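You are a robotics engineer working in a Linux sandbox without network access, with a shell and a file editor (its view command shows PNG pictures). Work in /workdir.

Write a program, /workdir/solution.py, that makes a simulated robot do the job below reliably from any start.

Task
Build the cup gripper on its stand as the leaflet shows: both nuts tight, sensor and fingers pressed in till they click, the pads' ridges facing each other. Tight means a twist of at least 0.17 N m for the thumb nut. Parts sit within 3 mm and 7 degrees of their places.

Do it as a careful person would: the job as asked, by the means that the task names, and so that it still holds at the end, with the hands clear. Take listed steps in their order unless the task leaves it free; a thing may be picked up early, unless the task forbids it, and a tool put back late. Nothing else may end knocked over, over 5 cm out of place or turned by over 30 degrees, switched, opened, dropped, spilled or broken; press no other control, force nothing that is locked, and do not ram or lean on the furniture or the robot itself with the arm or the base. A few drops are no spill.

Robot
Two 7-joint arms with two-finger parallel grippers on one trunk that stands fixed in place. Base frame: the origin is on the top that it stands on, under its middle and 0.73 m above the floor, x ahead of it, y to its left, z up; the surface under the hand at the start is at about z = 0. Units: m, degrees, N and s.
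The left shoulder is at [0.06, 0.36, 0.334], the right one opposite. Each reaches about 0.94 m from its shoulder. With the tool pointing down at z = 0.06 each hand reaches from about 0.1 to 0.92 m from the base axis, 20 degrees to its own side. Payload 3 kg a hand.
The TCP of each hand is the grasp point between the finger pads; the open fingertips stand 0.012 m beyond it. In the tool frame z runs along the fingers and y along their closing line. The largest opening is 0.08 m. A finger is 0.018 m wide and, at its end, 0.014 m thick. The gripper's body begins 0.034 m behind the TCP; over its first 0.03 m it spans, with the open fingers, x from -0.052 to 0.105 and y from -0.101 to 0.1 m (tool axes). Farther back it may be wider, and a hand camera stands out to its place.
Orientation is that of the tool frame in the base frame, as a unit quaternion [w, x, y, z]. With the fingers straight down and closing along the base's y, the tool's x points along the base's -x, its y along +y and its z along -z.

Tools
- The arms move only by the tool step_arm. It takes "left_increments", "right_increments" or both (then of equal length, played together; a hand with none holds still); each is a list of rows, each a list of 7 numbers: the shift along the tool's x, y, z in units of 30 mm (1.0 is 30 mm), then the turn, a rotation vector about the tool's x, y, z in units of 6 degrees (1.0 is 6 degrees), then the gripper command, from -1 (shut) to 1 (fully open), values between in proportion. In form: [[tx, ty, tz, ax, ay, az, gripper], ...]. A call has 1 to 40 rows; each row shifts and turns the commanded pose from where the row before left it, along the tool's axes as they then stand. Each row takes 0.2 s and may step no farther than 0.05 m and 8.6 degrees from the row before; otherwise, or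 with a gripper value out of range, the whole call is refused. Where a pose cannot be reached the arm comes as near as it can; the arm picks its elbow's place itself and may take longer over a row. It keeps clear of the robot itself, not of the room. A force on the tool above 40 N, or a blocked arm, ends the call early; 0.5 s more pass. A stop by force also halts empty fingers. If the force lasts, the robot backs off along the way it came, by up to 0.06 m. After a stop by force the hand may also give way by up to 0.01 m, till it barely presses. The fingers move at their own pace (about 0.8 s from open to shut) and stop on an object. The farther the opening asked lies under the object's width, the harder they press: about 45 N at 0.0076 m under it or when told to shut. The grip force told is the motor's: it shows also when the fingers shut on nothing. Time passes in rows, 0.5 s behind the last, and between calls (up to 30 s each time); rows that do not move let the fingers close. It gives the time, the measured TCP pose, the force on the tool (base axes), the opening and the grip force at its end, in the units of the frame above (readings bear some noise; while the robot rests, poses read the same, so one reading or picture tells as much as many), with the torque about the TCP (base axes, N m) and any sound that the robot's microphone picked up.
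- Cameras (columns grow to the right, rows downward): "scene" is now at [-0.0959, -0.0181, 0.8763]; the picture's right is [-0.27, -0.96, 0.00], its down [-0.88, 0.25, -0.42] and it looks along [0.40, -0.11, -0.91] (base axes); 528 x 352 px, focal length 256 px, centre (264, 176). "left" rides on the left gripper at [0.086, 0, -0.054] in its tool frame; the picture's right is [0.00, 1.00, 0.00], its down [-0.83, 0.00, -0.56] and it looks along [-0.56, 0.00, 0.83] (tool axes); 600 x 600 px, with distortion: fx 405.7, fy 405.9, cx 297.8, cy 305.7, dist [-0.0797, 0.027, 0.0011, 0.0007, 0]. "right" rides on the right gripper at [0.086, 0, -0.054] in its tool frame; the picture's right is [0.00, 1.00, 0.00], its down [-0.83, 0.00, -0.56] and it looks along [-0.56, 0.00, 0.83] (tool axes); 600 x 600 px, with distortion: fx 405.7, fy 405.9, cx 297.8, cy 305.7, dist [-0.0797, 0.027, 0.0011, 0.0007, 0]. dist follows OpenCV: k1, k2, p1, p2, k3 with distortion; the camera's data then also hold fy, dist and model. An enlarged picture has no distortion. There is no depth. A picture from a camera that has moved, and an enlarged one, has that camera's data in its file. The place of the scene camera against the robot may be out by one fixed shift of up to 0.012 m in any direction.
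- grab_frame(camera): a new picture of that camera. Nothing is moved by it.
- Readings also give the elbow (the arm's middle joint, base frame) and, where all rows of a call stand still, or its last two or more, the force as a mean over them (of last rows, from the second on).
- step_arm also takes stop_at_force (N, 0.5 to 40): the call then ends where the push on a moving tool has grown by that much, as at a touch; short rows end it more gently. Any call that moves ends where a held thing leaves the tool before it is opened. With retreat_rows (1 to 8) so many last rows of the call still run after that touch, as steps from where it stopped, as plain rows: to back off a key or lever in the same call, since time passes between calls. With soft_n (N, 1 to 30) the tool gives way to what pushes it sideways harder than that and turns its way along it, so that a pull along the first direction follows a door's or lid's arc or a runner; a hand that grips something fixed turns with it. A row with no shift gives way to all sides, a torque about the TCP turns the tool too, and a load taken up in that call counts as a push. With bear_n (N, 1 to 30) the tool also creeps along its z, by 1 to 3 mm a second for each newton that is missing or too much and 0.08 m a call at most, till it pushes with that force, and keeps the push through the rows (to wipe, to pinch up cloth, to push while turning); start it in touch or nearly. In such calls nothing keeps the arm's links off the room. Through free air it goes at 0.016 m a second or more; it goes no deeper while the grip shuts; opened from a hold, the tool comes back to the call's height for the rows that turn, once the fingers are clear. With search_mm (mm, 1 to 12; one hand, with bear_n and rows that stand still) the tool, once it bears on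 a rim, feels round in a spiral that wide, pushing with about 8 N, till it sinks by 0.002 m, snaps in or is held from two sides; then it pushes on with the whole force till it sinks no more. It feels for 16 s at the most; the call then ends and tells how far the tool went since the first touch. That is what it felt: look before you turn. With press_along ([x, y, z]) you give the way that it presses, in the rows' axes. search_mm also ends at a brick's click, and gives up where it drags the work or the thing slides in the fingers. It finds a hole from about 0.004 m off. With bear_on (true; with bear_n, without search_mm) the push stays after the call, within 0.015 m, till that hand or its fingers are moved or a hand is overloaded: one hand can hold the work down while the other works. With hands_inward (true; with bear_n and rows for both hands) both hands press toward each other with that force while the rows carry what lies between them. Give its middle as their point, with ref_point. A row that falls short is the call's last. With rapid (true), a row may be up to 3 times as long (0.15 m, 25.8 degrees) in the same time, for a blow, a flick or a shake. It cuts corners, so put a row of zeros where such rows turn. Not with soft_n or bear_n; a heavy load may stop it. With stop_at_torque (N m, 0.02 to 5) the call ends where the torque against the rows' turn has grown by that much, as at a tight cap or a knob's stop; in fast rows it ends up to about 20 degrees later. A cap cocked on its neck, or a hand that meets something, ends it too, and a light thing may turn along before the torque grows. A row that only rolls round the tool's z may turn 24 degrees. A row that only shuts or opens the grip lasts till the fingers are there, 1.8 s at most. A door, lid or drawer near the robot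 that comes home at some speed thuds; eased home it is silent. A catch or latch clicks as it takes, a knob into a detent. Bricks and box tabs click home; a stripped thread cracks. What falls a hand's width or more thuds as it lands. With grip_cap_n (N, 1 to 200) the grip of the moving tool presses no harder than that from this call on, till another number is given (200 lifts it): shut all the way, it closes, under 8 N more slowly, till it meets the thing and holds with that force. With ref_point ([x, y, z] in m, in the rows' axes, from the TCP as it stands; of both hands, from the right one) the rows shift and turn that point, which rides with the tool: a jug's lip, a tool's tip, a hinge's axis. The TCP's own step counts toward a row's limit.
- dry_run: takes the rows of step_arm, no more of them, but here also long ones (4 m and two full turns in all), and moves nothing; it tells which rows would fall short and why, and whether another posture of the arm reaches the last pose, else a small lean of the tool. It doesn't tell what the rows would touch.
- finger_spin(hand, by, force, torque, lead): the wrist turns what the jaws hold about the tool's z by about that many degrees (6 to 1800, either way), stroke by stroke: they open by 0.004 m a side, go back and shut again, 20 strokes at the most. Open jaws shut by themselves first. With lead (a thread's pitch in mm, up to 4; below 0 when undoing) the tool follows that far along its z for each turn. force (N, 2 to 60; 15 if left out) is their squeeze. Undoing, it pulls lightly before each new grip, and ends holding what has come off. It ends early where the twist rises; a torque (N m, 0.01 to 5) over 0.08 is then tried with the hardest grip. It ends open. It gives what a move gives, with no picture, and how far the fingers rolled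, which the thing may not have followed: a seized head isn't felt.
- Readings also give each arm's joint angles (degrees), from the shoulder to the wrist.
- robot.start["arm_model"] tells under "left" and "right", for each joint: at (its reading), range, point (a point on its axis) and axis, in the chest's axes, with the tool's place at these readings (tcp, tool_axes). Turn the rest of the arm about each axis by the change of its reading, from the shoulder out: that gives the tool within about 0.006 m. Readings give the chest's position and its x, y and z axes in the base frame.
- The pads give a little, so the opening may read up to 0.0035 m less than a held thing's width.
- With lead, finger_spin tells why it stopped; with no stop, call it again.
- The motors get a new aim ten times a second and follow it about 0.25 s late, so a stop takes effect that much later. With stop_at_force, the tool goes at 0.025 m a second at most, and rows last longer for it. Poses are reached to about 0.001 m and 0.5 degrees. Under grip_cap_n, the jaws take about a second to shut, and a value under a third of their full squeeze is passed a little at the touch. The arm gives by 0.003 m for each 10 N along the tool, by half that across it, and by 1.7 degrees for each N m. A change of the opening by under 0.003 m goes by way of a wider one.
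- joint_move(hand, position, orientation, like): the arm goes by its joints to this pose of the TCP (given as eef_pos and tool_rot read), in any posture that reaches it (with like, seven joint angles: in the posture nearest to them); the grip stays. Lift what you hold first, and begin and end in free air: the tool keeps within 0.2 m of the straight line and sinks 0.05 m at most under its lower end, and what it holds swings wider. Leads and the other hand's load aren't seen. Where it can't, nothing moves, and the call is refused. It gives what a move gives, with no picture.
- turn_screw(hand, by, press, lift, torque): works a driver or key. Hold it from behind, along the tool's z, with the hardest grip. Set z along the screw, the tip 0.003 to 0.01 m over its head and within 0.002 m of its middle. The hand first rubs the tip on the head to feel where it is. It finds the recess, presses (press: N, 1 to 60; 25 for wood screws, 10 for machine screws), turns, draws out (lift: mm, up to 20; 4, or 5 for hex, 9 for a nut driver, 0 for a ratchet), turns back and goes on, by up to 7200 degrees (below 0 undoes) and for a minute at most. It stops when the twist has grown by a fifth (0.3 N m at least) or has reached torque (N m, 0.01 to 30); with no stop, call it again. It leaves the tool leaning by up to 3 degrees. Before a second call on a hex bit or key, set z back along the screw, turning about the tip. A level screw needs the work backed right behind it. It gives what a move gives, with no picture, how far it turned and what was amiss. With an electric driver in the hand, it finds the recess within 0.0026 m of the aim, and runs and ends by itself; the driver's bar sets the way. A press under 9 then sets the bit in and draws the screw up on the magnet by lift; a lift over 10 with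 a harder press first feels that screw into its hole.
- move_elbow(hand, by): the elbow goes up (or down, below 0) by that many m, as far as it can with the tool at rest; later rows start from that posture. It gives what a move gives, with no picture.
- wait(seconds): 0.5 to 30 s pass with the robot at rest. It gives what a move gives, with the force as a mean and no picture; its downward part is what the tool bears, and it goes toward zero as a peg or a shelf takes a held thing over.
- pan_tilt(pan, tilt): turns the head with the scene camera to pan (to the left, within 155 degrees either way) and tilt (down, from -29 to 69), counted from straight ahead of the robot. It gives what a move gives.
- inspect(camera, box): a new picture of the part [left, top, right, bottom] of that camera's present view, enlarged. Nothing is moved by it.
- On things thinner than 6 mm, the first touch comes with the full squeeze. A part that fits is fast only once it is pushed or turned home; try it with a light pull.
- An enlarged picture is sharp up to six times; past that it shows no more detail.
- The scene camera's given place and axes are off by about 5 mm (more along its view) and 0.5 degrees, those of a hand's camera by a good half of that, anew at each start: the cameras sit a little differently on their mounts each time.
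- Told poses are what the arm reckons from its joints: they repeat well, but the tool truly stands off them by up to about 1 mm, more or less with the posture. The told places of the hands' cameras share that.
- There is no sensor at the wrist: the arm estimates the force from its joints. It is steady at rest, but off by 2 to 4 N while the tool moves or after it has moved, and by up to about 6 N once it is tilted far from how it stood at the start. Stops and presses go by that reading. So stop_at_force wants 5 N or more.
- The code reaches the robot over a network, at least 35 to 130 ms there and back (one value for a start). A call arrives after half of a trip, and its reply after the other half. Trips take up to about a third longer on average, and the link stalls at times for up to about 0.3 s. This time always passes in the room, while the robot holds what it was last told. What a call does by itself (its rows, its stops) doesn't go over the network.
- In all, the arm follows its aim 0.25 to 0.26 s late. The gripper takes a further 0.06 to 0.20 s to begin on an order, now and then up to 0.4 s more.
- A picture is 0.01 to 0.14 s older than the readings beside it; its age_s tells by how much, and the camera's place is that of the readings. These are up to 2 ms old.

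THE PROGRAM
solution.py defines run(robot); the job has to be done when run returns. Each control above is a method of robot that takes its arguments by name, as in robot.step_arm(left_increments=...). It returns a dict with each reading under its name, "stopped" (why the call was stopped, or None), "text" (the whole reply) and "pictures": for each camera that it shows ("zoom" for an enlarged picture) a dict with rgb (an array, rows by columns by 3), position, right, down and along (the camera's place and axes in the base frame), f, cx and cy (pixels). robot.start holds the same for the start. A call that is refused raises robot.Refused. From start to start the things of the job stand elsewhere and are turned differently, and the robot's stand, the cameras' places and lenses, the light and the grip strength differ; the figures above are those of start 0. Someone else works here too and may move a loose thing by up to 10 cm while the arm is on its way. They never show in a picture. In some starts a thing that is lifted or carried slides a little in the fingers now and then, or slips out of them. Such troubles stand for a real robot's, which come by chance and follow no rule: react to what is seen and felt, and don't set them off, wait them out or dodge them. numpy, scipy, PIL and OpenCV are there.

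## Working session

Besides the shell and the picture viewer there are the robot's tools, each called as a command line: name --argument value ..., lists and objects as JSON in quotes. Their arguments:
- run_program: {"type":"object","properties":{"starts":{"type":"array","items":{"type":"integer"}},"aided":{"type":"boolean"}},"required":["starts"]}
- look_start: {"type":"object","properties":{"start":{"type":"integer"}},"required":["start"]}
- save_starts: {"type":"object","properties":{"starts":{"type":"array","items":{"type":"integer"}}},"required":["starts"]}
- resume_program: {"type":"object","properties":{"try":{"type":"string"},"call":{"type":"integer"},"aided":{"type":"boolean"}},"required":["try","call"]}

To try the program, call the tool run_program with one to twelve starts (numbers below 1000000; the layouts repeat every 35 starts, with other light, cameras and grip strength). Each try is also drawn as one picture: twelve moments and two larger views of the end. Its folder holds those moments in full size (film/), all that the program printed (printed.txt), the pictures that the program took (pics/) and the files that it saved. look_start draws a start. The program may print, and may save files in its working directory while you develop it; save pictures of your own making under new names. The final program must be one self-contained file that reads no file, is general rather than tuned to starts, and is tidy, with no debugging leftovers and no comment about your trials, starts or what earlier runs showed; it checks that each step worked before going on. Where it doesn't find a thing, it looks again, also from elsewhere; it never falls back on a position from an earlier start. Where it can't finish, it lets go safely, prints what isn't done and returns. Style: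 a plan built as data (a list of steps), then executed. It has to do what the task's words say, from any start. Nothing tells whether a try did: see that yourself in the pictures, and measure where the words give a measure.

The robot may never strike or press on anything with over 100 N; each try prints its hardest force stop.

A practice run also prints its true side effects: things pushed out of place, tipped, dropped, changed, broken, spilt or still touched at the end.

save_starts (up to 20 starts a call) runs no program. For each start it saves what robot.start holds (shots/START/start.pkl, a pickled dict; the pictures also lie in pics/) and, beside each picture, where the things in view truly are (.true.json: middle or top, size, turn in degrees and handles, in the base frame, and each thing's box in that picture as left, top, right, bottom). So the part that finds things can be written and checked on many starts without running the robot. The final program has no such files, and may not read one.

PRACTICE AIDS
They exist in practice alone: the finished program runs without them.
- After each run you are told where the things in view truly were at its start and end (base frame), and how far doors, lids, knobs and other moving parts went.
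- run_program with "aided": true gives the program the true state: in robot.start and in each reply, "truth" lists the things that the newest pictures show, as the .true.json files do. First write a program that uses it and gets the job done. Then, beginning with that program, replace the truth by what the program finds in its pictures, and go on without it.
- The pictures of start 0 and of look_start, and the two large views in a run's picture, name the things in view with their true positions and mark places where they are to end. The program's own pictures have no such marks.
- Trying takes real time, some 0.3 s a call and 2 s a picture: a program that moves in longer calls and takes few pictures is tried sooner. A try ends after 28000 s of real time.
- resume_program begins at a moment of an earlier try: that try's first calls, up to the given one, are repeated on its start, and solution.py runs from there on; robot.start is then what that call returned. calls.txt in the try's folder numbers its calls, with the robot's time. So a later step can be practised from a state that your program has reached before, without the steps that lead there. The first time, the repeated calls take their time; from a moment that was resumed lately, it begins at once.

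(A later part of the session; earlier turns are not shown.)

```bash
cd /workdir && ls src && wc -l src/*
```

```text
00_head.py
10_geometry.py
20_parts.py
30_vision.py
35_detect.py
37_locate.py
40_arm.py
50_room.py
55_table.py
60_planning.py
70_survey.py
72_handler.py
75_builder.py
80_plan.py
kin0.py
    19 src/00_head.py
   292 src/10_geometry.py
    67 src/20_parts.py
   157 src/30_vision.py
   273 src/35_detect.py
   116 src/37_locate.py
   311 src/40_arm.py
    46 src/50_room.py
   139 src/55_table.py
   293 src/60_planning.py
   217 src/70_survey.py
   284 src/72_handler.py
   350 src/75_builder.py
    86 src/80_plan.py
    44 src/kin0.py
  2694 total
```

```bash
cd /workdir && cat src/60*
```

```text
# ---------------------------------------------------------------- planning

STAND_OFF = 70.0
REACH = 860.0
ALL_ROUND = tuple(range(0, 360, 15))
ACROSS = (90, 270)
TILTS = ((0, 12, 24, -12), (36, 45, -22), (50, 56))
SKEWS = ((0,), (-15, 15), (-30, 30))
Tier = collections.namedtuple("Tier", "tilts skews spare", defaults=((0,), False))
TIERS = [Tier(tilts, skews, spare) for skews in SKEWS for spare in (False, True) for tilts in TILTS]
STEEPEST_CLOSING = 0.45
WOBBLE = 20
SLENDER = dict(sensor=4, finger=2)
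TRAVEL_HEIGHTS = (90, 150, 220, 280, 340)
PLACES = np.array(list(itertools.product(range(200, 561, 30), range(-390, 391, 30))), float)
HUBS = np.array(list(itertools.product((300, 420), (-220, 0, 220), (260,))), float)


@dataclass(eq=False)
class Grip:
    """The part's width between the jaws, the fingertips' height on it, and the hand's yaws and place on it.

    They are told in the part's frame, or in other `axes` that are fixed in it."""
    width: float
    tips: float
    yaws: tuple = (0, 180)
    at: tuple = (0, 0)
    for_fitting: bool = True
    axes: np.ndarray = field(default_factory=level)

    def closing(self, pose, yaw):
        """The direction in which the jaws close on a part at that pose."""
        return (pose @ self.axes @ level(yaw=yaw))[:3, 1]

    def tool(self, part, yaw, tilt):
        """The hand on the part, clear of what it lies on; None where the jaws would get no hold."""
        closing, pose = self.closing(part.pose, yaw), part.pose @ self.axes
        if abs(closing[2]) > STEEPEST_CLOSING:
            return None
        reach = PAD / 2 * (np.cos(np.radians(tilt)) + abs(np.sin(np.radians(tilt))))
        height = min(self.tips + reach, part.shape.high[2] - 2) if is_tipped(pose) else self.tips + reach
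        pad = apply(pose, (*self.at, height))
        tool = backed(hand_pose(*pad, np.degrees(np.arctan2(-closing[0], closing[1])), tilt), FINGERTIP - PAD / 2)
        rise = max(2 - lowest(whole_hand(FULL_OPENING), tool), part.bottom + 1.7 - pad[2] + reach, 0)
        bite = [pad + (0, 0, rise - reach + depth) + way * self.width * closing
                for depth in (5, 10) for way in (-0.45, 0.45)]
        return lifted(tool, rise) if part.shape.distance(apply(inv(part.pose), bite)).min() < 1 else None


GRIPS = dict(
    disc=[Grip(58, 2.5, ALL_ROUND)],
    ring=[Grip(58, 2.5, ALL_ROUND)],
    motor=[Grip(58, 20, ALL_ROUND), Grip(58, 8, ALL_ROUND, for_fitting=False)],
    rail=[Grip(52, 4)] + [Grip(52, 4, at=(x, 0), for_fitting=False) for x in (-25, 25, -50, 50)],
    pinion=[Grip(16, 5, ALL_ROUND)],
    slide=[Grip(38, 12.5), Grip(38, 5, for_fitting=False), Grip(24, 11, ACROSS, for_fitting=False)],
    stop=[Grip(20, 12.5, at=(x, 0)) for x in (-2.5, 2.5)]
    + [Grip(20, 5, for_fitting=False), Grip(12, 5, ACROSS, for_fitting=False)],
    cover=[Grip(52, 2), Grip(64, 2, ACROSS, for_fitting=False)],
    nut=[Grip(22, 5, ALL_ROUND)],
    sensor=[Grip(14, 14, ALL_ROUND), Grip(14, 21, ALL_ROUND)],
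    finger=[Grip(22, 36), Grip(8, 36, ACROSS)],
    pad=[Grip(31, 12), Grip(24, 12, ACROSS, (3, 0), for_fitting=False)],
)


@dataclass(eq=False)
class Load(Thing):
    """A part in the jaws, posed in the tool's frame. `bias` is what a fit of it is off by when it has not slid."""
    grip: Grip = None
    tipped: bool = False
    bias: np.ndarray = field(default_factory=level)


@dataclass(eq=False)
class Grasp:
    """One way to take a part: with which arm, where the tool goes, and how far the jaws are open on the way.

    Jaws that come at a skew turn the part as they shut."""
    arm: Arm
    part: Thing
    grip: Grip
    yaw: float
    skew: float
    tilt: float
    tool: np.ndarray
    cost: float
    opening: float = FULL_OPENING

    def load(self, tool):
        """The part in the tool's frame, once the jaws have shut on it there and set it square."""
        pose = inv(tool) @ self.part.pose
        pivot = apply(pose @ self.grip.axes, (*self.grip.at, self.grip.tips))
        pose = frame(pivot * (1, 0, 1)) @ aligning(self.grip.closing(pose, self.yaw), (0, 1, 0)) @ frame(-pivot) @ pose
        return Load(self.part.kind, pose, grip=self.grip, tipped=is_tipped(self.part.pose))

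    def works(self, obstacles):
        """Whether the arm gets there and away again. Settles the opening, and adds what is awkward to the cost."""
        width = (self.grip.width + PAD * abs(np.sin(np.radians(self.skew)))) / np.cos(np.radians(self.skew))
        if width + 4 > FULL_OPENING or obstacles.hand_room(self.tool, min(width + 5, FULL_OPENING)) <= 0:
            return False
        for slack in (14, 8, 5):
            self.opening = min(width + slack, FULL_OPENING)
            room = min(obstacles.hand_room(backed(self.tool, way), self.opening) for way in (0, 20, 45, STAND_OFF))
            if room > 1.5:
                break
        if room <= 0 or whole_hand(round(self.opening)).holds(apply(inv(self.tool), self.part.cloud)).any():
            return False
        path, load = way_out(self.tool, self.part), self.load(self.tool)
        self.cost += strain(self.arm, obstacles, self.tool, path[-1]) + 2 * (14 - slack) + 40 / (1 + room)
        return self.cost < np.inf and all(obstacles.hand_room(pose, self.grip.width, load) > -1 for pose in path[1:])


def spare_grips(part):
    """Grips for moving a part however it lies: across each of its axes that is about level, at places all along it.

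    A round part is taken below its middle, lest it be squeezed out."""
    closings, up, highest_tips = list(part.pose[:3, :3].T), (0, 0, 1), np.inf
    if isinstance(part.shape.solids[0], Cylinder):
        closings[:2], highest_tips = [unit(np.cross(closings[2], up))] if abs(closings[2][2]) < 0.99 else [], -5
    for closing in (closing for closing in closings if abs(closing[2]) < STEEPEST_CLOSING):
        along = unit(np.cross(closing, up))
        axes = frame(part.middle, np.c_[along, closing, np.cross(along, closing)])
        cloud = apply(inv(axes), part.cloud)
        first, last = cloud[:, 0].min(), cloud[:, 0].max()
        for x in np.linspace(first + 3, last - 3, 2 + int((last - first) / 14)):
            strip = cloud[abs(cloud[:, 0] - x) < PAD / 2]
            tips = max(min(strip[:, 2].max() - 12, highest_tips), strip[:, 2].min())
            across = strip[strip[:, 2] > tips + 1, 1]
            if len(across):
                yield Grip(np.ptp(across), tips, at=(x, (across.min() + across.max()) / 2), for_fitting=False,
                           axes=inv(part.pose) @ axes)


def grasps(arms, part, tier):
    """The grasps that suit the part as it lies, whatever stands round it."""
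    grips = spare_grips(part) if tier.spare else GRIPS[part.kind]
    for grip, tilt, skew in itertools.product(grips, tier.tilts, tier.skews):
        for yaw in grip.yaws if skew == 0 or grip.yaws is not ALL_ROUND else ():
            tool = grip.tool(part, yaw + skew, tilt)
            incline = np.degrees(np.arcsin(min(abs(grip.closing(part.pose, yaw)[2]), 1)))
            cost = abs(tilt) + abs(skew) + 3 * incline + norm(grip.at) / 3
            yield from (Grasp(arm, part, grip, yaw, skew, tilt, tool, cost) for arm in arms
                        if tool is not None and norm(tool[:2, 3] - arm.chain.base) < REACH)


def strain(arm, obstacles, *poses):
    """How awkward a run of tool poses is for the arm with its elbow up; infinite where it is out of reach."""
    if any(near(pose, other, 15, 10) for pose in poses for other in arm.shunned):
        return np.inf
    joints, worst = None, 0.0
    for pose in poses:
        joints = arm.chain.solve(pose, joints)
        if joints is None or abs(joints[2]) > 25:
            return np.inf
        points = arm.chain.forward(joints)[1]
        room = obstacles.forearm_room(points)
        if room < 0:
            return np.inf
        spare = np.minimum(joints - arm.chain.range[:, 0], arm.chain.range[:, 1] - joints)
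        crowding = max(260 - norm(points[5, :2] - arm.chain.base * (1, -1)), 90 - room, 0)
        cramp = np.sum(np.maximum(20 - spare, 0)) + max(50 - joints[3], 0) + abs(joints[2]) / 2
        worst = max(worst, cramp + crowding / 2)
    return worst


def way_out(tool, part):
    """The poses by which a part is lifted off the table, out of the holder, or clear of what is on the stand."""
    socketed = part.bottom > PLATE + 1.5 and not is_tipped(part.pose)
    rise = max(34, ROD_TIP + 6 - part.bottom) if part.bottom > PEDESTAL - 3 else 34 if socketed else 6
    return [lifted(backed(tool, distance), rise) for distance in (0, 12, 30, STAND_OFF)]


@dataclass(eq=False)
class Fitting:
    """How a held part goes on the stand: its seat in the stand's frame, and how far above it the jaws let go."""
    seat: np.ndarray
    drop: float
    cost: float


def best_fitting(arm, load, step, table, obstacles):
    """The easiest way to bring a part, as it is held, to one of the step's open seats; or None."""
    yaws, found = np.array(step.turns), []
    if load.grip.yaws is ALL_ROUND and LOOKS[load.kind].period < 90:
        yaws = yaws - yaw_of(inv(load.pose) @ level(yaw=90)) + 90
    for seat, turn in itertools.product(table.open_seats(step) if load.grip.for_fitting else (), yaws):
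        tool = table.stand @ seat @ level(yaw=turn) @ inv(load.pose)
        lean = np.degrees(np.arccos(np.clip(-tool[2, 2], -1, 1)))
        for drop in np.arange(0, step.drop + 0.1, 1.0) if lean <= step.lean else ():
            if all(obstacles.hand_room(backed(lifted(tool, drop), way), load.grip.width + slack) > 0.4
                   for way, slack in ((0, -1), (0, RELEASE), (15, RELEASE), (45, RELEASE))):
                rolled = [tool @ level(yaw=roll) for roll in step.rolls]
                cost = strain(arm, obstacles, lifted(tool, step.entry + 40), tool, *rolled)
                found.append(Fitting(seat @ level(yaw=turn), drop, cost + lean + 2 * drop))
                break
    return min((fitting for fitting in found if fitting.cost < np.inf), key=lambda fitting: fitting.cost, default=None)


def resting_tilts(load):
    """The hand's tilts at which its load would lie firmly on the table: the most upright way first."""
    tilts = np.arange(-180, 180, 0.5)
    ups = np.c_[np.sin(np.radians(tilts)), 0 * tilts, -np.cos(np.radians(tilts))] @ load.pose[:3, :3]
    heights = (ups @ (load.shape.cloud.mean(axis=0) - load.shape.corners).T).max(axis=1)
    erectness = abs(ups[:, 2]) if load.kind in SAME_EITHER_WAY_UP else ups[:, 2]
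    order = np.lexsort((abs(tilts), -np.round(3 * erectness)))
    return tilts[order][(heights <= minimum_filter1d(heights, 13, mode="wrap"))[order] & (abs(tilts[order]) < 110)]


def setting(load):
    """How to set the load on the table as nearly upright as can be: the tool's pose, and the part once it is at rest.

    Where the hand cannot lean far enough, the part is left to rock over the last degrees (fewer, if it is slender)."""
    for tilt in resting_tilts(load):
        rest, ways = hand_pose(0, 0, 0, 0, tilt) @ load.pose, []
        up = rest[:3, :3] @ (rest[2, :3] * (abs(rest[2, :3]) > 0.045))
        rest = right_way_up(load.kind, aligning(up, (0, 0, 1)) @ rest)
        wobble = WOBBLE if is_tipped(rest) else SLENDER.get(load.kind, WOBBLE)
        for spare in np.linspace(0, wobble, 6):
            tool = hand_pose(0, 0, 0, 0, tilt - spare * np.sign(tilt))
            height = -lowest(load.shape, tool @ load.pose)
            fall = max(2 - lowest(whole_hand(FULL_OPENING), tool) - height, 0)
            if fall < 1 + wobble / 3:
                ways.append((spare + 3 * fall, lifted(tool, height + fall)))
        if ways:
            tool = min(ways, key=lambda way: way[0])[1]
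            shifts = [frame(apply(pose, load.shape.middle) * (-1, -1, 0)) for pose in (tool @ load.pose, rest)]
            return shifts[0] @ tool, Thing(load.kind, lifted(shifts[1] @ rest, -lowest(load.shape, rest)), 0.6)
    return None


def sweep(chain, first, last, start, goal):
    """Tool poses from start to goal along the path that the joints take from their first angles to their last."""
    shares = np.linspace(0, 1, 2 + int(abs(last - first).max() / 2.5))
    poses = [chain.forward(first + share * (last - first))[0] for share in shares]
    before, after = offset(poses[0], start), offset(poses[-1], goal)
    poses = [pose @ twist(before + share * (after - before)) for pose, share in zip(poses, shares)]
    return [lifted(pose, start[2, 3] + share * (goal[2, 3] - start[2, 3]) - pose[2, 3])
            for pose, share in zip(poses, shares)]


def risings(pose):
    """The pose itself and poses above it: back along the fingers, and straight up too if the hand leans far."""
    rises = [height - pose[2, 3] for height in TRAVEL_HEIGHTS if height > pose[2, 3] + 10]
    return ([pose] + [backed(pose, rise / max(-pose[2, 2], 0.5)) for rise in rises]
            + [lifted(pose, rise) for rise in rises if pose[2, 2] > -0.8])


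def forearm_passes(chain, joints, path, obstacles):
    """Whether the forearm keeps well clear along the path, or at least as clear as it is at the path's ends."""
    rooms = []
    for pose in path[:-1:3] + path[-1:]:
        solved = chain.solve(pose, joints)
        joints = joints if solved is None else solved
        rooms.append(obstacles.forearm_room(chain.forward(joints)[1]))
    return min(rooms) > min(rooms[0], rooms[-1], 50) - 10


def leg(chain, start, joints, goal, obstacles, room):
    """Closely spaced poses that lead the tool to the goal, as low as `room` allows; or None."""
    ups = [(up, first) for up in risings(start) for first in [chain.solve(up, joints)] if first is not None]
    overs = [(over, last) for over in risings(goal) for last in [chain.solve(over)] if last is not None]
    tight = [(end, min(room(end), 2) - 1) for end in (start, goal)]

    def clear(pose):
        wanted = [least + norm(pose[:3, 3] - end[:3, 3]) / 20 if gap(pose, end) > 5 else least for end, least in tight]
        return room(pose) >= min(PLENTY - 2, *wanted)

    ways = sorted(itertools.product(ups, overs), key=lambda ends: sum(pose[2, 3] for pose, _ in ends))
    for (up, first), (over, last) in ways:
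        path = line(start, up, 20) + sweep(chain, first, last, up, over) + line(over, goal, 20)
        if all(map(clear, path[len(path) // 2::3] + path)) and forearm_passes(chain, joints, path, obstacles):
            return path
    return None


def routes(arm, goal, obstacles, opening):
    """Ways for the hand to the goal: the direct one, then those on which it turns at a place with more room."""
    def room(pose):
        return obstacles.hand_room(pose, opening, arm.load)

    hubs = sorted(HUBS, key=lambda hub: norm(hub - arm.aim[:3, 3]) + norm(hub - goal[:3, 3]))
    detours = [[frame(hub, arm.aim[:3, :3]), frame(hub, goal[:3, :3])] for hub in hubs] + [[arm.parking]]
    for stations in [[goal]] + [detour + [goal] for detour in detours]:
        path, joints = [arm.aim], Chain.untwisted(arm.joints)
        for station in stations:
            poses = (joints is not None and (station is goal or room(station) > 5)
                     and leg(arm.chain, path[-1], joints, station, obstacles, room))
            if not poses:
                break
            path, joints = path + poses, arm.chain.solve(station)
        else:
            yield path[1:]
```

```bash
cd /workdir && cat src/72* src/50* src/55*
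```

```text
# ----------------------------------------------- taking parts, putting them down

ATTEMPTS = 16
LONGEST_SLIP = 32.0


def gripped(view, screens, part, square, reach):
    """The part's pose once the jaws have shut. They set it `square`, but one that lay aslant may stay partly so."""
    shape, turnable, flat = part.shape, bool(period_of(part.kind, part.pose)), is_flat(part.pose)
    starts = [turned(square, shape, yaw) for yaw in (-3, -1.5, 0, 1.5, 3) if turnable or not yaw]
    starts += [square @ twist(share * offset(square, part.pose)) for share in (0.25, 0.5, 0.75, 1) if not flat]
    guesses = [pose for _, pose in search(view, shape, starts, FLAT, reach, 0.5, screens, 1 if flat else len(starts))]
    return max((fit([(view, screens)], shape, guess, leeway(square, 2, 0.1, 3 * turnable)) for guess in guesses),
               key=lambda pose: edge_score(view, shape, pose, screens), default=square)


def small_slip(view, screens, tool, load):
    """How the load has moved in the tool's frame, if it has moved but little; and how well the picture shows that."""
    shape = Group([(load.shape, load.pose @ load.bias)])
    pose = fit([(view, screens)], shape, tool, (1, 0.4, 1, 0.7, 2, 0.7), (1, 0.7, 0.5, 0.35, 0.35))
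    return inv(tool) @ pose, edge_score(view, shape, pose, screens)


def large_slip(view, screens, tool, load):
    """The same for a load that has sunk in the jaws, or turned about their closing line. Straight down is likeliest."""
    shape, poses = Group([(load.shape, load.pose @ load.bias)]), []
    for fall in np.linspace(0, LONGEST_SLIP - 6, 4):
        pitched = [lifted(tool, -fall) @ twist((0, 0, 0, 0, pitch, 0)) for pitch in np.arange(-30, 30.1, 2.5)]
        poses += [fit([(view, screens)], shape, guess, (3, 0.4, 3, 0.7, 5, 0.7))
                  for _, guess in search(view, shape, pitched, tool[:3, :3:2].T, 7.5, 0.75, screens)]

    def score(pose):
        return edge_score(view, shape, pose, screens) - 0.025 * gap(tool, pose) - 0.004 * abs(offset(tool, pose)[4])

    def evidence(pose):
        return len(view.outline(shape, pose, screens)[0]) ** 0.5 * (score(pose) - 0.3)

    best = max(poses, key=evidence, default=tool)
    return inv(tool) @ best, score(best)


class Handler(Surveyor):
    """Chooses grasps, takes parts, watches them in the jaws, and puts them down. `intent` is the grasp on its way."""

    def __init__(self, robot, steps):
        super().__init__(robot, steps)
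        self.intent, self.shut_in = None, []

    # ---- choosing

    def stage(self, load):
        """Where the load has to go next."""
        step = self.table.steps[load.kind]
        return step.via if load.tipped and step.via else step

    def is_intended(self, grasp):
        return self.intent is not None and grasp.arm is self.intent.arm and near(grasp.tool, self.intent.tool, 12, 10)

    def best_grasp(self, parts, sequel, tiers, but=(), more=()):
        """The cheapest grasp in the first tier that has one; or None.

        `sequel` tells what it costs to go on from a load. Things in `but` count as gone, those in `more` as there."""
        obstacles = functools.lru_cache(lambda arm, part: self.table.obstacles(arm, [part, *but], more))
        for tier in tiers:
            options, rated = [grasp for part in parts for grasp in grasps(self.arms, part, tier)], {}
            for grasp in options:
                turn = norm(offset(grasp.arm.aim, grasp.tool)[3:])
                grasp.cost += turn / 30 + 20 * (grasp.arm is not self.active) + 50 * (not self.is_intended(grasp))
            for grasp in sorted(options, key=lambda grasp: grasp.cost):
                if len(rated) == 8 or any(cost < grasp.cost + 5 for cost in rated.values()):
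                    break
                around = obstacles(grasp.arm, grasp.part)
                cost = sequel(grasp, around)
                if cost < np.inf and grasp.works(around):
                    rated[grasp] = grasp.cost + cost
            if rated:
                return min(rated, key=rated.get)
        return None

    def useful_grasp(self, parts, tiers=TIERS[:len(TILTS)]):
        """A grasp with which a part can go straight to the stand, or else be turned the right way up; or None."""
        def fitting_cost(grasp, obstacles):
            load = grasp.load(grasp.tool)
            fitting = best_fitting(grasp.arm, load, self.stage(load), self.table, obstacles)
            return fitting.cost if fitting else np.inf

        def righting_cost(grasp, _):
            way = setting(grasp.load(grasp.tool))
            return 0 if way and posture(way[1].pose) > posture(grasp.part.pose) else np.inf

        return (self.best_grasp(parts, fitting_cost, tiers)
                or self.best_grasp([part for part in parts if posture(part.pose) < 1], righting_cost, tiers))

    def any_grasp(self, parts, tiers=TIERS, but=(), more=()):
        """A grasp with which one of the parts can be moved; or None."""
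        def setting_cost(grasp, _):
            return 0 if setting(grasp.load(grasp.tool)) else np.inf

        return self.best_grasp(parts, setting_cost, tiers, but, more)

    def clearing_grasp(self, part):
        """A grasp of a neighbour that is in the part's way; or None."""
        neighbours = {thing for thing in self.table.loose
                      if thing is not part and thing.kind in GRIPS and gap(thing.pose, part.pose) < 200}
        wanted, self.shut_in = self.any_grasp([part], but=neighbours), [part]

        def hinders(thing):
            return not wanted.works(self.table.obstacles(wanted.arm, {part} | neighbours - {thing}))

        return wanted and self.any_grasp(list(filter(hinders, neighbours)))

    # ---- picking

    def pick(self, choose):
        """Takes a part with the grasp that `choose` gives, which is asked again after each look. Gives the arm."""
        table, self.intent = self.table, None
        for _ in range(ATTEMPTS):
            grasp = choose()
            if grasp is None:
                break
            arm, part = grasp.arm, grasp.part
            if self.is_intended(grasp):
                self.take(grasp)
                return arm
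            trace("grasp", arm.name, listing([part]), describe(grasp.tool), grasp.skew, grasp.opening, round(grasp.cost))  # dev
            with contextlib.suppress(NoWay):
                self.intent, count = None, min(len(table.of_kind(part.kind)), table.expected[part.kind])
                self.travel(arm, backed(grasp.tool, STAND_OFF), grasp.opening, grasp.tool)
                self.look_round(arm)
                if len(table.of_kind(part.kind)) < count:
                    raise Setback(f"the {part.kind} is no longer where it was", part)
                self.intent = grasp
        for arm in self.arms:
            arm.shunned.clear()
        raise NoWay("no way to take the part was found")

    def take(self, grasp):
        """Comes down on the part from where the hand waits, shuts the jaws on it, and lifts it."""
        arm, part = grasp.arm, grasp.part
        self.table.loose.remove(part)
        others = [thing.solid for thing in self.table.loose if thing.score > 0.35 and gap(thing.pose, part.pose) < 150]
        self.close_in(grasp, others)
        arm.set_opening(0)
        if part.kind == "stop" and grasp.grip.for_fitting and arm.width > grasp.grip.width + 0.5:
            on_edge = grounded(part.shape, turned_over(part.kind, part.pose, 90))
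            self.table.loose.append(Thing(part.kind, on_edge, EXAMINED))
            raise Setback("the stop is too wide between the fingers, so it stands on its edge")
        view, screens = arm.look(part.corners, 8), self.table.screens(arm) + others
        load = grasp.load(arm.pose)
        pose = arm.pose @ load.pose  # dev
        held = gripped(view, screens, part, arm.pose @ load.pose, 2 + abs(grasp.skew) / 4)
        show("held", view, [Thing(part.kind, held)], screens)  # dev
        arm.load, load.pose, load.score = load, inv(arm.pose) @ held, edge_score(view, part.shape, held, screens)
        load.bias = inv(load.pose) @ small_slip(view, screens, arm.pose, load)[0] @ load.pose
        trace("  took", "shut", offset(pose, held), "w", round(arm.width, 1), "bias", offset(np.eye(4), load.bias), round(load.score, 2))  # dev
        path = way_out(arm.aim, part)
        if not (arm.still_holds() and arm.move(path[0], stride=5, stop_at_force=25) and arm.move(path[-1], stride=20)):
            arm.shunned.append(grasp.tool)
            raise Setback(f"the {part.kind} did not come up")
        self.check_load(arm)

    def close_in(self, grasp, others):
        """Brings the open jaws round the part, and makes its pose exact from a picture above it and one at it."""
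        arm, part = grasp.arm, grasp.part
        turnable = bool(period_of(part.kind, part.pose))
        spread = leeway(part.pose, 4, 1, 6 * turnable)
        first = arm.look(part.corners, 12), self.table.screens(arm) + others
        seen = pin_down(first[0], part.kind, part.pose, first[1], 4, (-4, -2, 0, 2, 4) if turnable else (0,))
        show("first", first[0], [seen], first[1])  # dev
        doubtful = seen.score < (LIKELY if part.score == EXAMINED else 0.5)
        if doubtful and edge_score(first[0], *seen.solid, first[1]) < 0.72:
            raise Setback(f"the {part.kind} is not as it seemed", part)
        part.pose, arm.opening = fit([first], part.shape, seen.pose, spread), grasp.opening
        if is_reversed(first[0], part, first[1]):
            self.table.loose.append(Thing(part.kind, turned_over(part.kind, part.pose), EXAMINED))
            raise Setback(f"the {part.kind} lies the other way round")
        tool = grasp.grip.tool(part, grasp.yaw + grasp.skew, grasp.tilt)
        arrived = (tool is not None and arm.move(backed(tool, 50)) and arm.move(backed(tool, 6), stop_at_force=12)
                   and arm.move(tool, stride=2, stop_at_force=10))
        if not arrived:
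            arm.shunned.append(grasp.tool)
            raise Setback(f"the fingers did not get round the {part.kind}", part)
        second = arm.look(part.corners), self.table.screens(arm) + others
        before = part.pose  # dev
        part.pose = fit([first, second], part.shape, part.pose, spread)
        show("second", second[0], [part], second[1])  # dev
        trace("  close", round(seen.score, 2), offset(before, part.pose), round(edge_score(second[0], *part.solid, second[1]), 2))  # dev
        if edge_score(second[0], *part.solid, second[1]) < 0.25:
            raise Setback(f"the {part.kind} is not between the fingers", part)

    @staticmethod
    def check_grip(arm):
        if not arm.still_holds():
            raise Setback(f"the {arm.load.kind} slipped out")

    def check_load(self, arm, view=None):
        """Looks whether the part is still in the jaws, and where it has slid to."""
        self.check_grip(arm)
        load, corners = arm.load, arm.load.seen_from(arm.pose).corners
        screens = arm.screens()[:1] + [thing.solid for thing in self.table.assembly]
        view = view or arm.look(np.vstack([corners, corners - (0, 0, LONGEST_SLIP)]))
        slip, score = small_slip(view, screens, arm.pose, load)
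        trace("  load", offset(np.eye(4), slip), round(score, 2))  # dev
        if score < 0.9 * load.score:
            far, far_score = large_slip(view, screens, arm.pose, load)
            trace("  load far" if far_score > score + 0.1 else "  # far", offset(np.eye(4), far), round(far_score, 2))  # dev
            if far_score > score + 0.1:
                slip, score = far, far_score
        if score > 0.5 * load.score and not near(level(), slip, 0.5, 1):
            load.pose = slip @ load.pose
        show("load", view, [load.seen_from(arm.pose)], screens[:1])  # dev

    # ---- putting down

    def free_places(self, arm, tool, part):
        """Frames on the table, the best first, in which the arm can set down its load with the tool at that pose.

        They lie well apart, and leave room round the stand and round a part that is `shut_in`."""
        obstacles = self.table.obstacles(arm)
        taken = [(pose, 200) for pose in [self.table.stand] + [t.pose for t in self.table.loose if t in self.shut_in]]
        space = cKDTree(obstacles.points[:, :2]).query(PLACES)[0] - part.shape.radius
        outlying = np.maximum(abs(PLACES[:, 1]) - 240, 0) + np.maximum(300 - PLACES[:, 0], 0)
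        costs = norm(PLACES - arm.aim[:2, 3], axis=1) - 5 * np.minimum(space, 70) + 1.5 * outlying
        for i in np.argsort(costs):
            spot = level(*PLACES[i])
            if space[i] < 15 - part.shape.radius / 3 or any(gap(spot, pose) < apart for pose, apart in taken):
                continue
            for yaw in sorted(range(-150, 181, 30), key=abs):
                place = spot @ level(yaw=yaw_of(arm.aim @ POINTING_DOWN) + yaw)
                path = [place @ tool] + way_out(place @ tool, part)
                if (strain(arm, obstacles, path[0], path[-1]) < 30
                        and obstacles.room(part.seen_from(place).solid) >= PLENTY
                        and all(obstacles.hand_room(pose, arm.load.grip.width + 14) > 5 for pose in path)):
                    taken.append((place, 100))
                    yield place

    def handy_place(self, arm, tool, part):
        """A free place from which the part can go on toward the stand; failing that, any free place."""
        self.intent = None
        some, all_places = itertools.tee(itertools.islice(self.free_places(arm, tool, part), 60))
        tiers = TIERS[:len(TILTS)] if is_tipped(part.pose) else [Tier((0,))]
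        return next(itertools.chain((place for place in some if self.useful_grasp([part.seen_from(place)], tiers)),
                                    all_places), None)

    def put_down(self, arm):
        """Leaves the load at a free place on the table, as nearly upright as can be."""
        load = arm.load
        self.check_load(arm)
        for _ in range(4):
            way = setting(load)
            place = self.handy_place(arm, *way) if way else None
            if place is None:
                break
            tool, part, held = place @ way[0], way[1].seen_from(place), load.pose
            trace("  put", listing([part]), part.pose[2], describe(tool))  # dev
            with contextlib.suppress(NoWay):
                self.travel(arm, way_out(tool, part)[-1], onward=tool)
                self.look_round(arm)
                self.check_load(arm)
                if near(held, load.pose, 1.5, 3) and self.set_down(arm, tool, part):
                    self.table.loose.append(part)
                    return
        raise Setback(f"no place was found for the {load.kind}")

    def set_down(self, arm, tool, part):
        """Lowers the load till it touches the table, and lets go. Tells whether it did."""
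        path, obstacles = way_out(tool, part), self.table.obstacles(arm)
        if obstacles.hand_room(path[0], arm.load.grip.width + 10, arm.load) < 1:
            return False
        if arm.move(*path[:0:-1], stride=20) and arm.move(path[0], stop_at_force=12):
            arm.move(lifted(tool, -1), stride=1, stop_at_force=6)
        self.check_grip(arm)
        if abs(arm.pose[2, 3] - tool[2, 3]) > 12:
            arm.shunned.append(tool)
            arm.move(*path[1:], stride=20)
            return False
        self.let_go(arm, 10)
        return True

    @staticmethod
    def let_go(arm, slack=RELEASE):
        arm.set_opening(max(arm.load.grip.width, arm.width) + slack)
        arm.load = None
        arm.back_off()
# ------------------------------------------------------------ keeping clear

PLENTY = 12.0
MARGINS = dict(leaflet=5.0, notebook=3.0)
LOOSE_MARGIN = 1.5
ROBOT_MARGIN = 6.0
CELL = 20.0


class Obstacles:
    """Points to keep clear of, each with the margin that it wants, and the x of the wall."""

    def __init__(self, arm, loose, fixed, wall):
        clouds = [(thing.cloud, MARGINS.get(thing.kind, LOOSE_MARGIN)) for thing in loose]
        clouds += [(thing.cloud, 0.0) for thing in fixed] + [(TRUNK[arm.name].cloud, ROBOT_MARGIN)]
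        self.points = np.vstack([points for points, _ in clouds])
        self.margins = np.concatenate([np.full(len(points), margin) for points, margin in clouds])
        self.tree, self.wall = cKDTree(self.points), wall
        cells = np.round(self.points / CELL)
        _, firsts, self.cell_of = np.unique(cells @ (1e6, 1e3, 1), return_index=True, return_inverse=True)
        self.cells = cells[firsts] * CELL

    def room(self, *solids):
        """How far the (body, pose) pairs stay beyond all margins, up to PLENTY."""
        least, reach = PLENTY, PLENTY + ROBOT_MARGIN + CELL
        for body, pose in solids:
            back = inv(pose)
            cells = apply(back, self.cells)
            close = (abs(cells - body.middle) > body.high - body.middle + reach) @ np.ones(3) == 0
            close[close] = body.distance(cells[close]) < reach
            if close.any():
                some = np.flatnonzero(close[self.cell_of])
                least = min(least, (body.distance(apply(back, self.points[some])) - self.margins[some]).min())
        return least

    def hand_room(self, tool, opening, load=None):
        """The room round the hand and its load; below zero too where the hand would touch the table or the wall."""
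        hand = whole_hand(round(opening))
        corners = apply(tool, hand.corners)
        if corners[:, 2].min() < 1.5 or corners[:, 0].max() > self.wall:
            return -1.0
        return self.room((hand, tool), *([load.seen_from(tool).solid] if load else []))

    def forearm_room(self, points):
        """The room round the arm from its elbow to its wrist, given the points of its joints."""
        return self.tree.query(np.linspace(points[3], points[5], 8))[0].min() - 62
# --------------------------------------------------------------- the table

LIKELY = 0.22
SURE = 0.42
EXAMINED = 2.0
ROUND_THE_STAND = np.array([(-430.0, -640.0), (450.0, 640.0)])
SOCKETS = [level(x, 0, 12) for x in (-62, 62)]
RUNS = collections.defaultdict(int, slide=7, finger=7, pad=7)


def overlap(a, b):
    """Whether two things would stand in each other."""
    if norm(a.middle - b.middle) > a.shape.radius + b.shape.radius or abs(a.bottom - b.bottom) > RAISED:
        return False
    small, large = sorted((a, b), key=lambda thing: thing.shape.radius)
    if not (is_flat(a.pose) and is_flat(b.pose)):
        return np.mean(large.shape.distance(apply(inv(large.pose), small.cloud)) < 0.5) > 0.25
    points = np.float32(small.cloud[::5, :2])
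    outlines = [cv2.convexHull(np.float32(apply(large.pose, solid.corners)[:, :2])) for solid in large.shape.solids]
    covered = [any(cv2.pointPolygonTest(outline, point, True) > -1 for outline in outlines) for point in points]
    return np.mean(covered) > 0.25


def pierces(a, b):
    """Whether the one thing would reach well into the other anywhere."""
    return (norm(a.middle - b.middle) < a.shape.radius + b.shape.radius
            and b.shape.distance(apply(inv(b.pose), a.cloud)).min() < -2.5)


@dataclass(eq=False)
class Built(Thing):
    """A part on the stand: where it was seen and where it belongs, both in the stand's frame."""
    seat: np.ndarray = field(default_factory=level)


def is_seated(kind, seat, pose):
    along = np.clip(offset(seat, pose)[0], -RUNS[kind], RUNS[kind])
    return near(seat @ level(along), pose, 2.5, 5)


class Table:
    """What is known of the things on the table. `expected` counts the loose things of each kind that must be there.

    The slides run freely along the rail, and with them the parts that they carry: RUNS tells how far."""

    def __init__(self, steps):
        self.steps = {step.kind: step for step in steps}
        self.expected = collections.Counter({step.kind: len(step.seats) for step in steps}, holder=1, notebook=1)
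        self.loose, self.leaflet, self.stand = [], None, level(350)
        self.built = [Built("stand", level())]

    @property
    def assembly(self):
        return [thing.seen_from(self.stand) for thing in self.built]

    @property
    def bounds(self):
        """The least and the greatest x and y of the table's top."""
        return self.stand[:2, 3] + ROUND_THE_STAND

    @property
    def firm(self):
        """The stand with those parts on it that cannot run, in the stand's frame."""
        return Group([thing.solid for thing in self.built if not RUNS[thing.kind]])

    def of_kind(self, kind):
        return sorted((thing for thing in self.loose if thing.kind == kind), key=lambda thing: -thing.score)

    def all_found(self, kind):
        return sum(thing.score > SURE for thing in self.of_kind(kind)) >= self.expected[kind]

    def open_seats(self, step):
        return [seat for seat in step.seats
                if not any(thing.kind == step.kind and gap(thing.seat, seat) < 5 for thing in self.built)]

    def berths(self, kind):
        """The places other than the table that are made for a part of that kind."""
        step = self.steps[kind]
        sockets = [holder.pose @ socket for holder in self.of_kind("holder") for socket in SOCKETS if kind == "finger"]
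        return sockets + [self.stand @ seat for seat in self.open_seats(step) + (step.via.seats if step.via else [])]

    def can_rest(self, part):
        """Whether a part could lie so: on the table or on something else, and in nothing."""
        def distances(thing):
            return thing.shape.distance(apply(inv(thing.pose), part.cloud))

        borne = part.bottom < RAISED or any(distances(thing).min() < 4 for thing in self.loose + self.assembly)
        return (borne and within(part.middle, self.bounds) and np.mean(distances(self.leaflet) < 0) < 0.05
                and not any(overlap(part, thing) for thing in self.loose if thing.score > SURE))

    def add_built(self, kind, seat, pose):
        """Counts a part as built, given the pose in the stand's frame at which it was seen."""
        x, y, _, _, _, yaw = offset(seat, pose)
        self.built.append(Built(kind, seat @ level(x, y, 0, yaw), seat=seat))
        self.expected[kind] -= 1
        self.note_run(self.built[-1], pose)

    def note_run(self, part, pose):
        """Where a part that can run was seen along the rail, there its slide is, with all that it carries."""
        for thing in self.built:
            if RUNS[part.kind] and RUNS[thing.kind] and gap(thing.seat, part.seat) < 5:
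                thing.pose[0, 3] = pose[0, 3]

    def obstacles(self, arm, but=(), more=()):
        return Obstacles(arm, [thing for thing in self.loose if thing not in but] + [self.leaflet],
                         self.assembly + list(more), self.bounds[1, 0])

    def screens(self, arm):
        """What is sure to be there and may hide things from the arm's camera."""
        return arm.screens() + [thing.solid for thing in self.assembly + [self.leaflet]] + [(TRUNK[arm.name], level())]

    def known(self, arm):
        """The screens, and the loose things that were seen well."""
        return self.screens(arm) + [thing.solid for thing in self.loose if thing.score > SURE]

    def take_in(self, view, screens, kinds=None):
        """Brings the loose things up to date from a picture."""
        kinds = kinds or set(+self.expected)
        found = without_rivals(view, [thing for kind in sorted(kinds - {"finger"})
                                      for thing in detect(view, kind, screens, self.bounds)
                                      if thing.score > LIKELY and within(thing.middle, self.bounds)])
        found += [pin_down(view, "finger", holder.pose @ socket, screens, 2, (0,))
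                  for holder in found if holder.kind == "holder" for socket in SOCKETS]
        self.merge(found, [thing for thing in self.loose if not is_gone(view, thing, screens)])
        if "sensor" in kinds and not self.all_found("sensor"):
            supports = [thing for thing in self.loose if thing.shape.radius > 25] + self.assembly[:1]
            self.merge(detect_perched_sensor(view, supports, screens), self.loose)

    def merge(self, found, known):
        """Keeps the best of what was just found and what was known, and no doubtful things beyond those expected."""
        def clashes(thing, other):
            dubious = thing.kind == other.kind or len(self.of_kind(thing.kind)) >= self.expected[thing.kind]
            return overlap(thing, other) or dubious and pierces(thing, other)

        self.loose = []
        for thing in sorted(found + known, key=lambda thing: -weight(thing) * (1.4 if thing in found else 1)):
            if thing.score > LIKELY and not any(clashes(thing, other) for other in self.loose):
                self.loose.append(thing)
        self.loose = [thing for thing in self.loose if thing.score > SURE or not self.all_found(thing.kind)]
```

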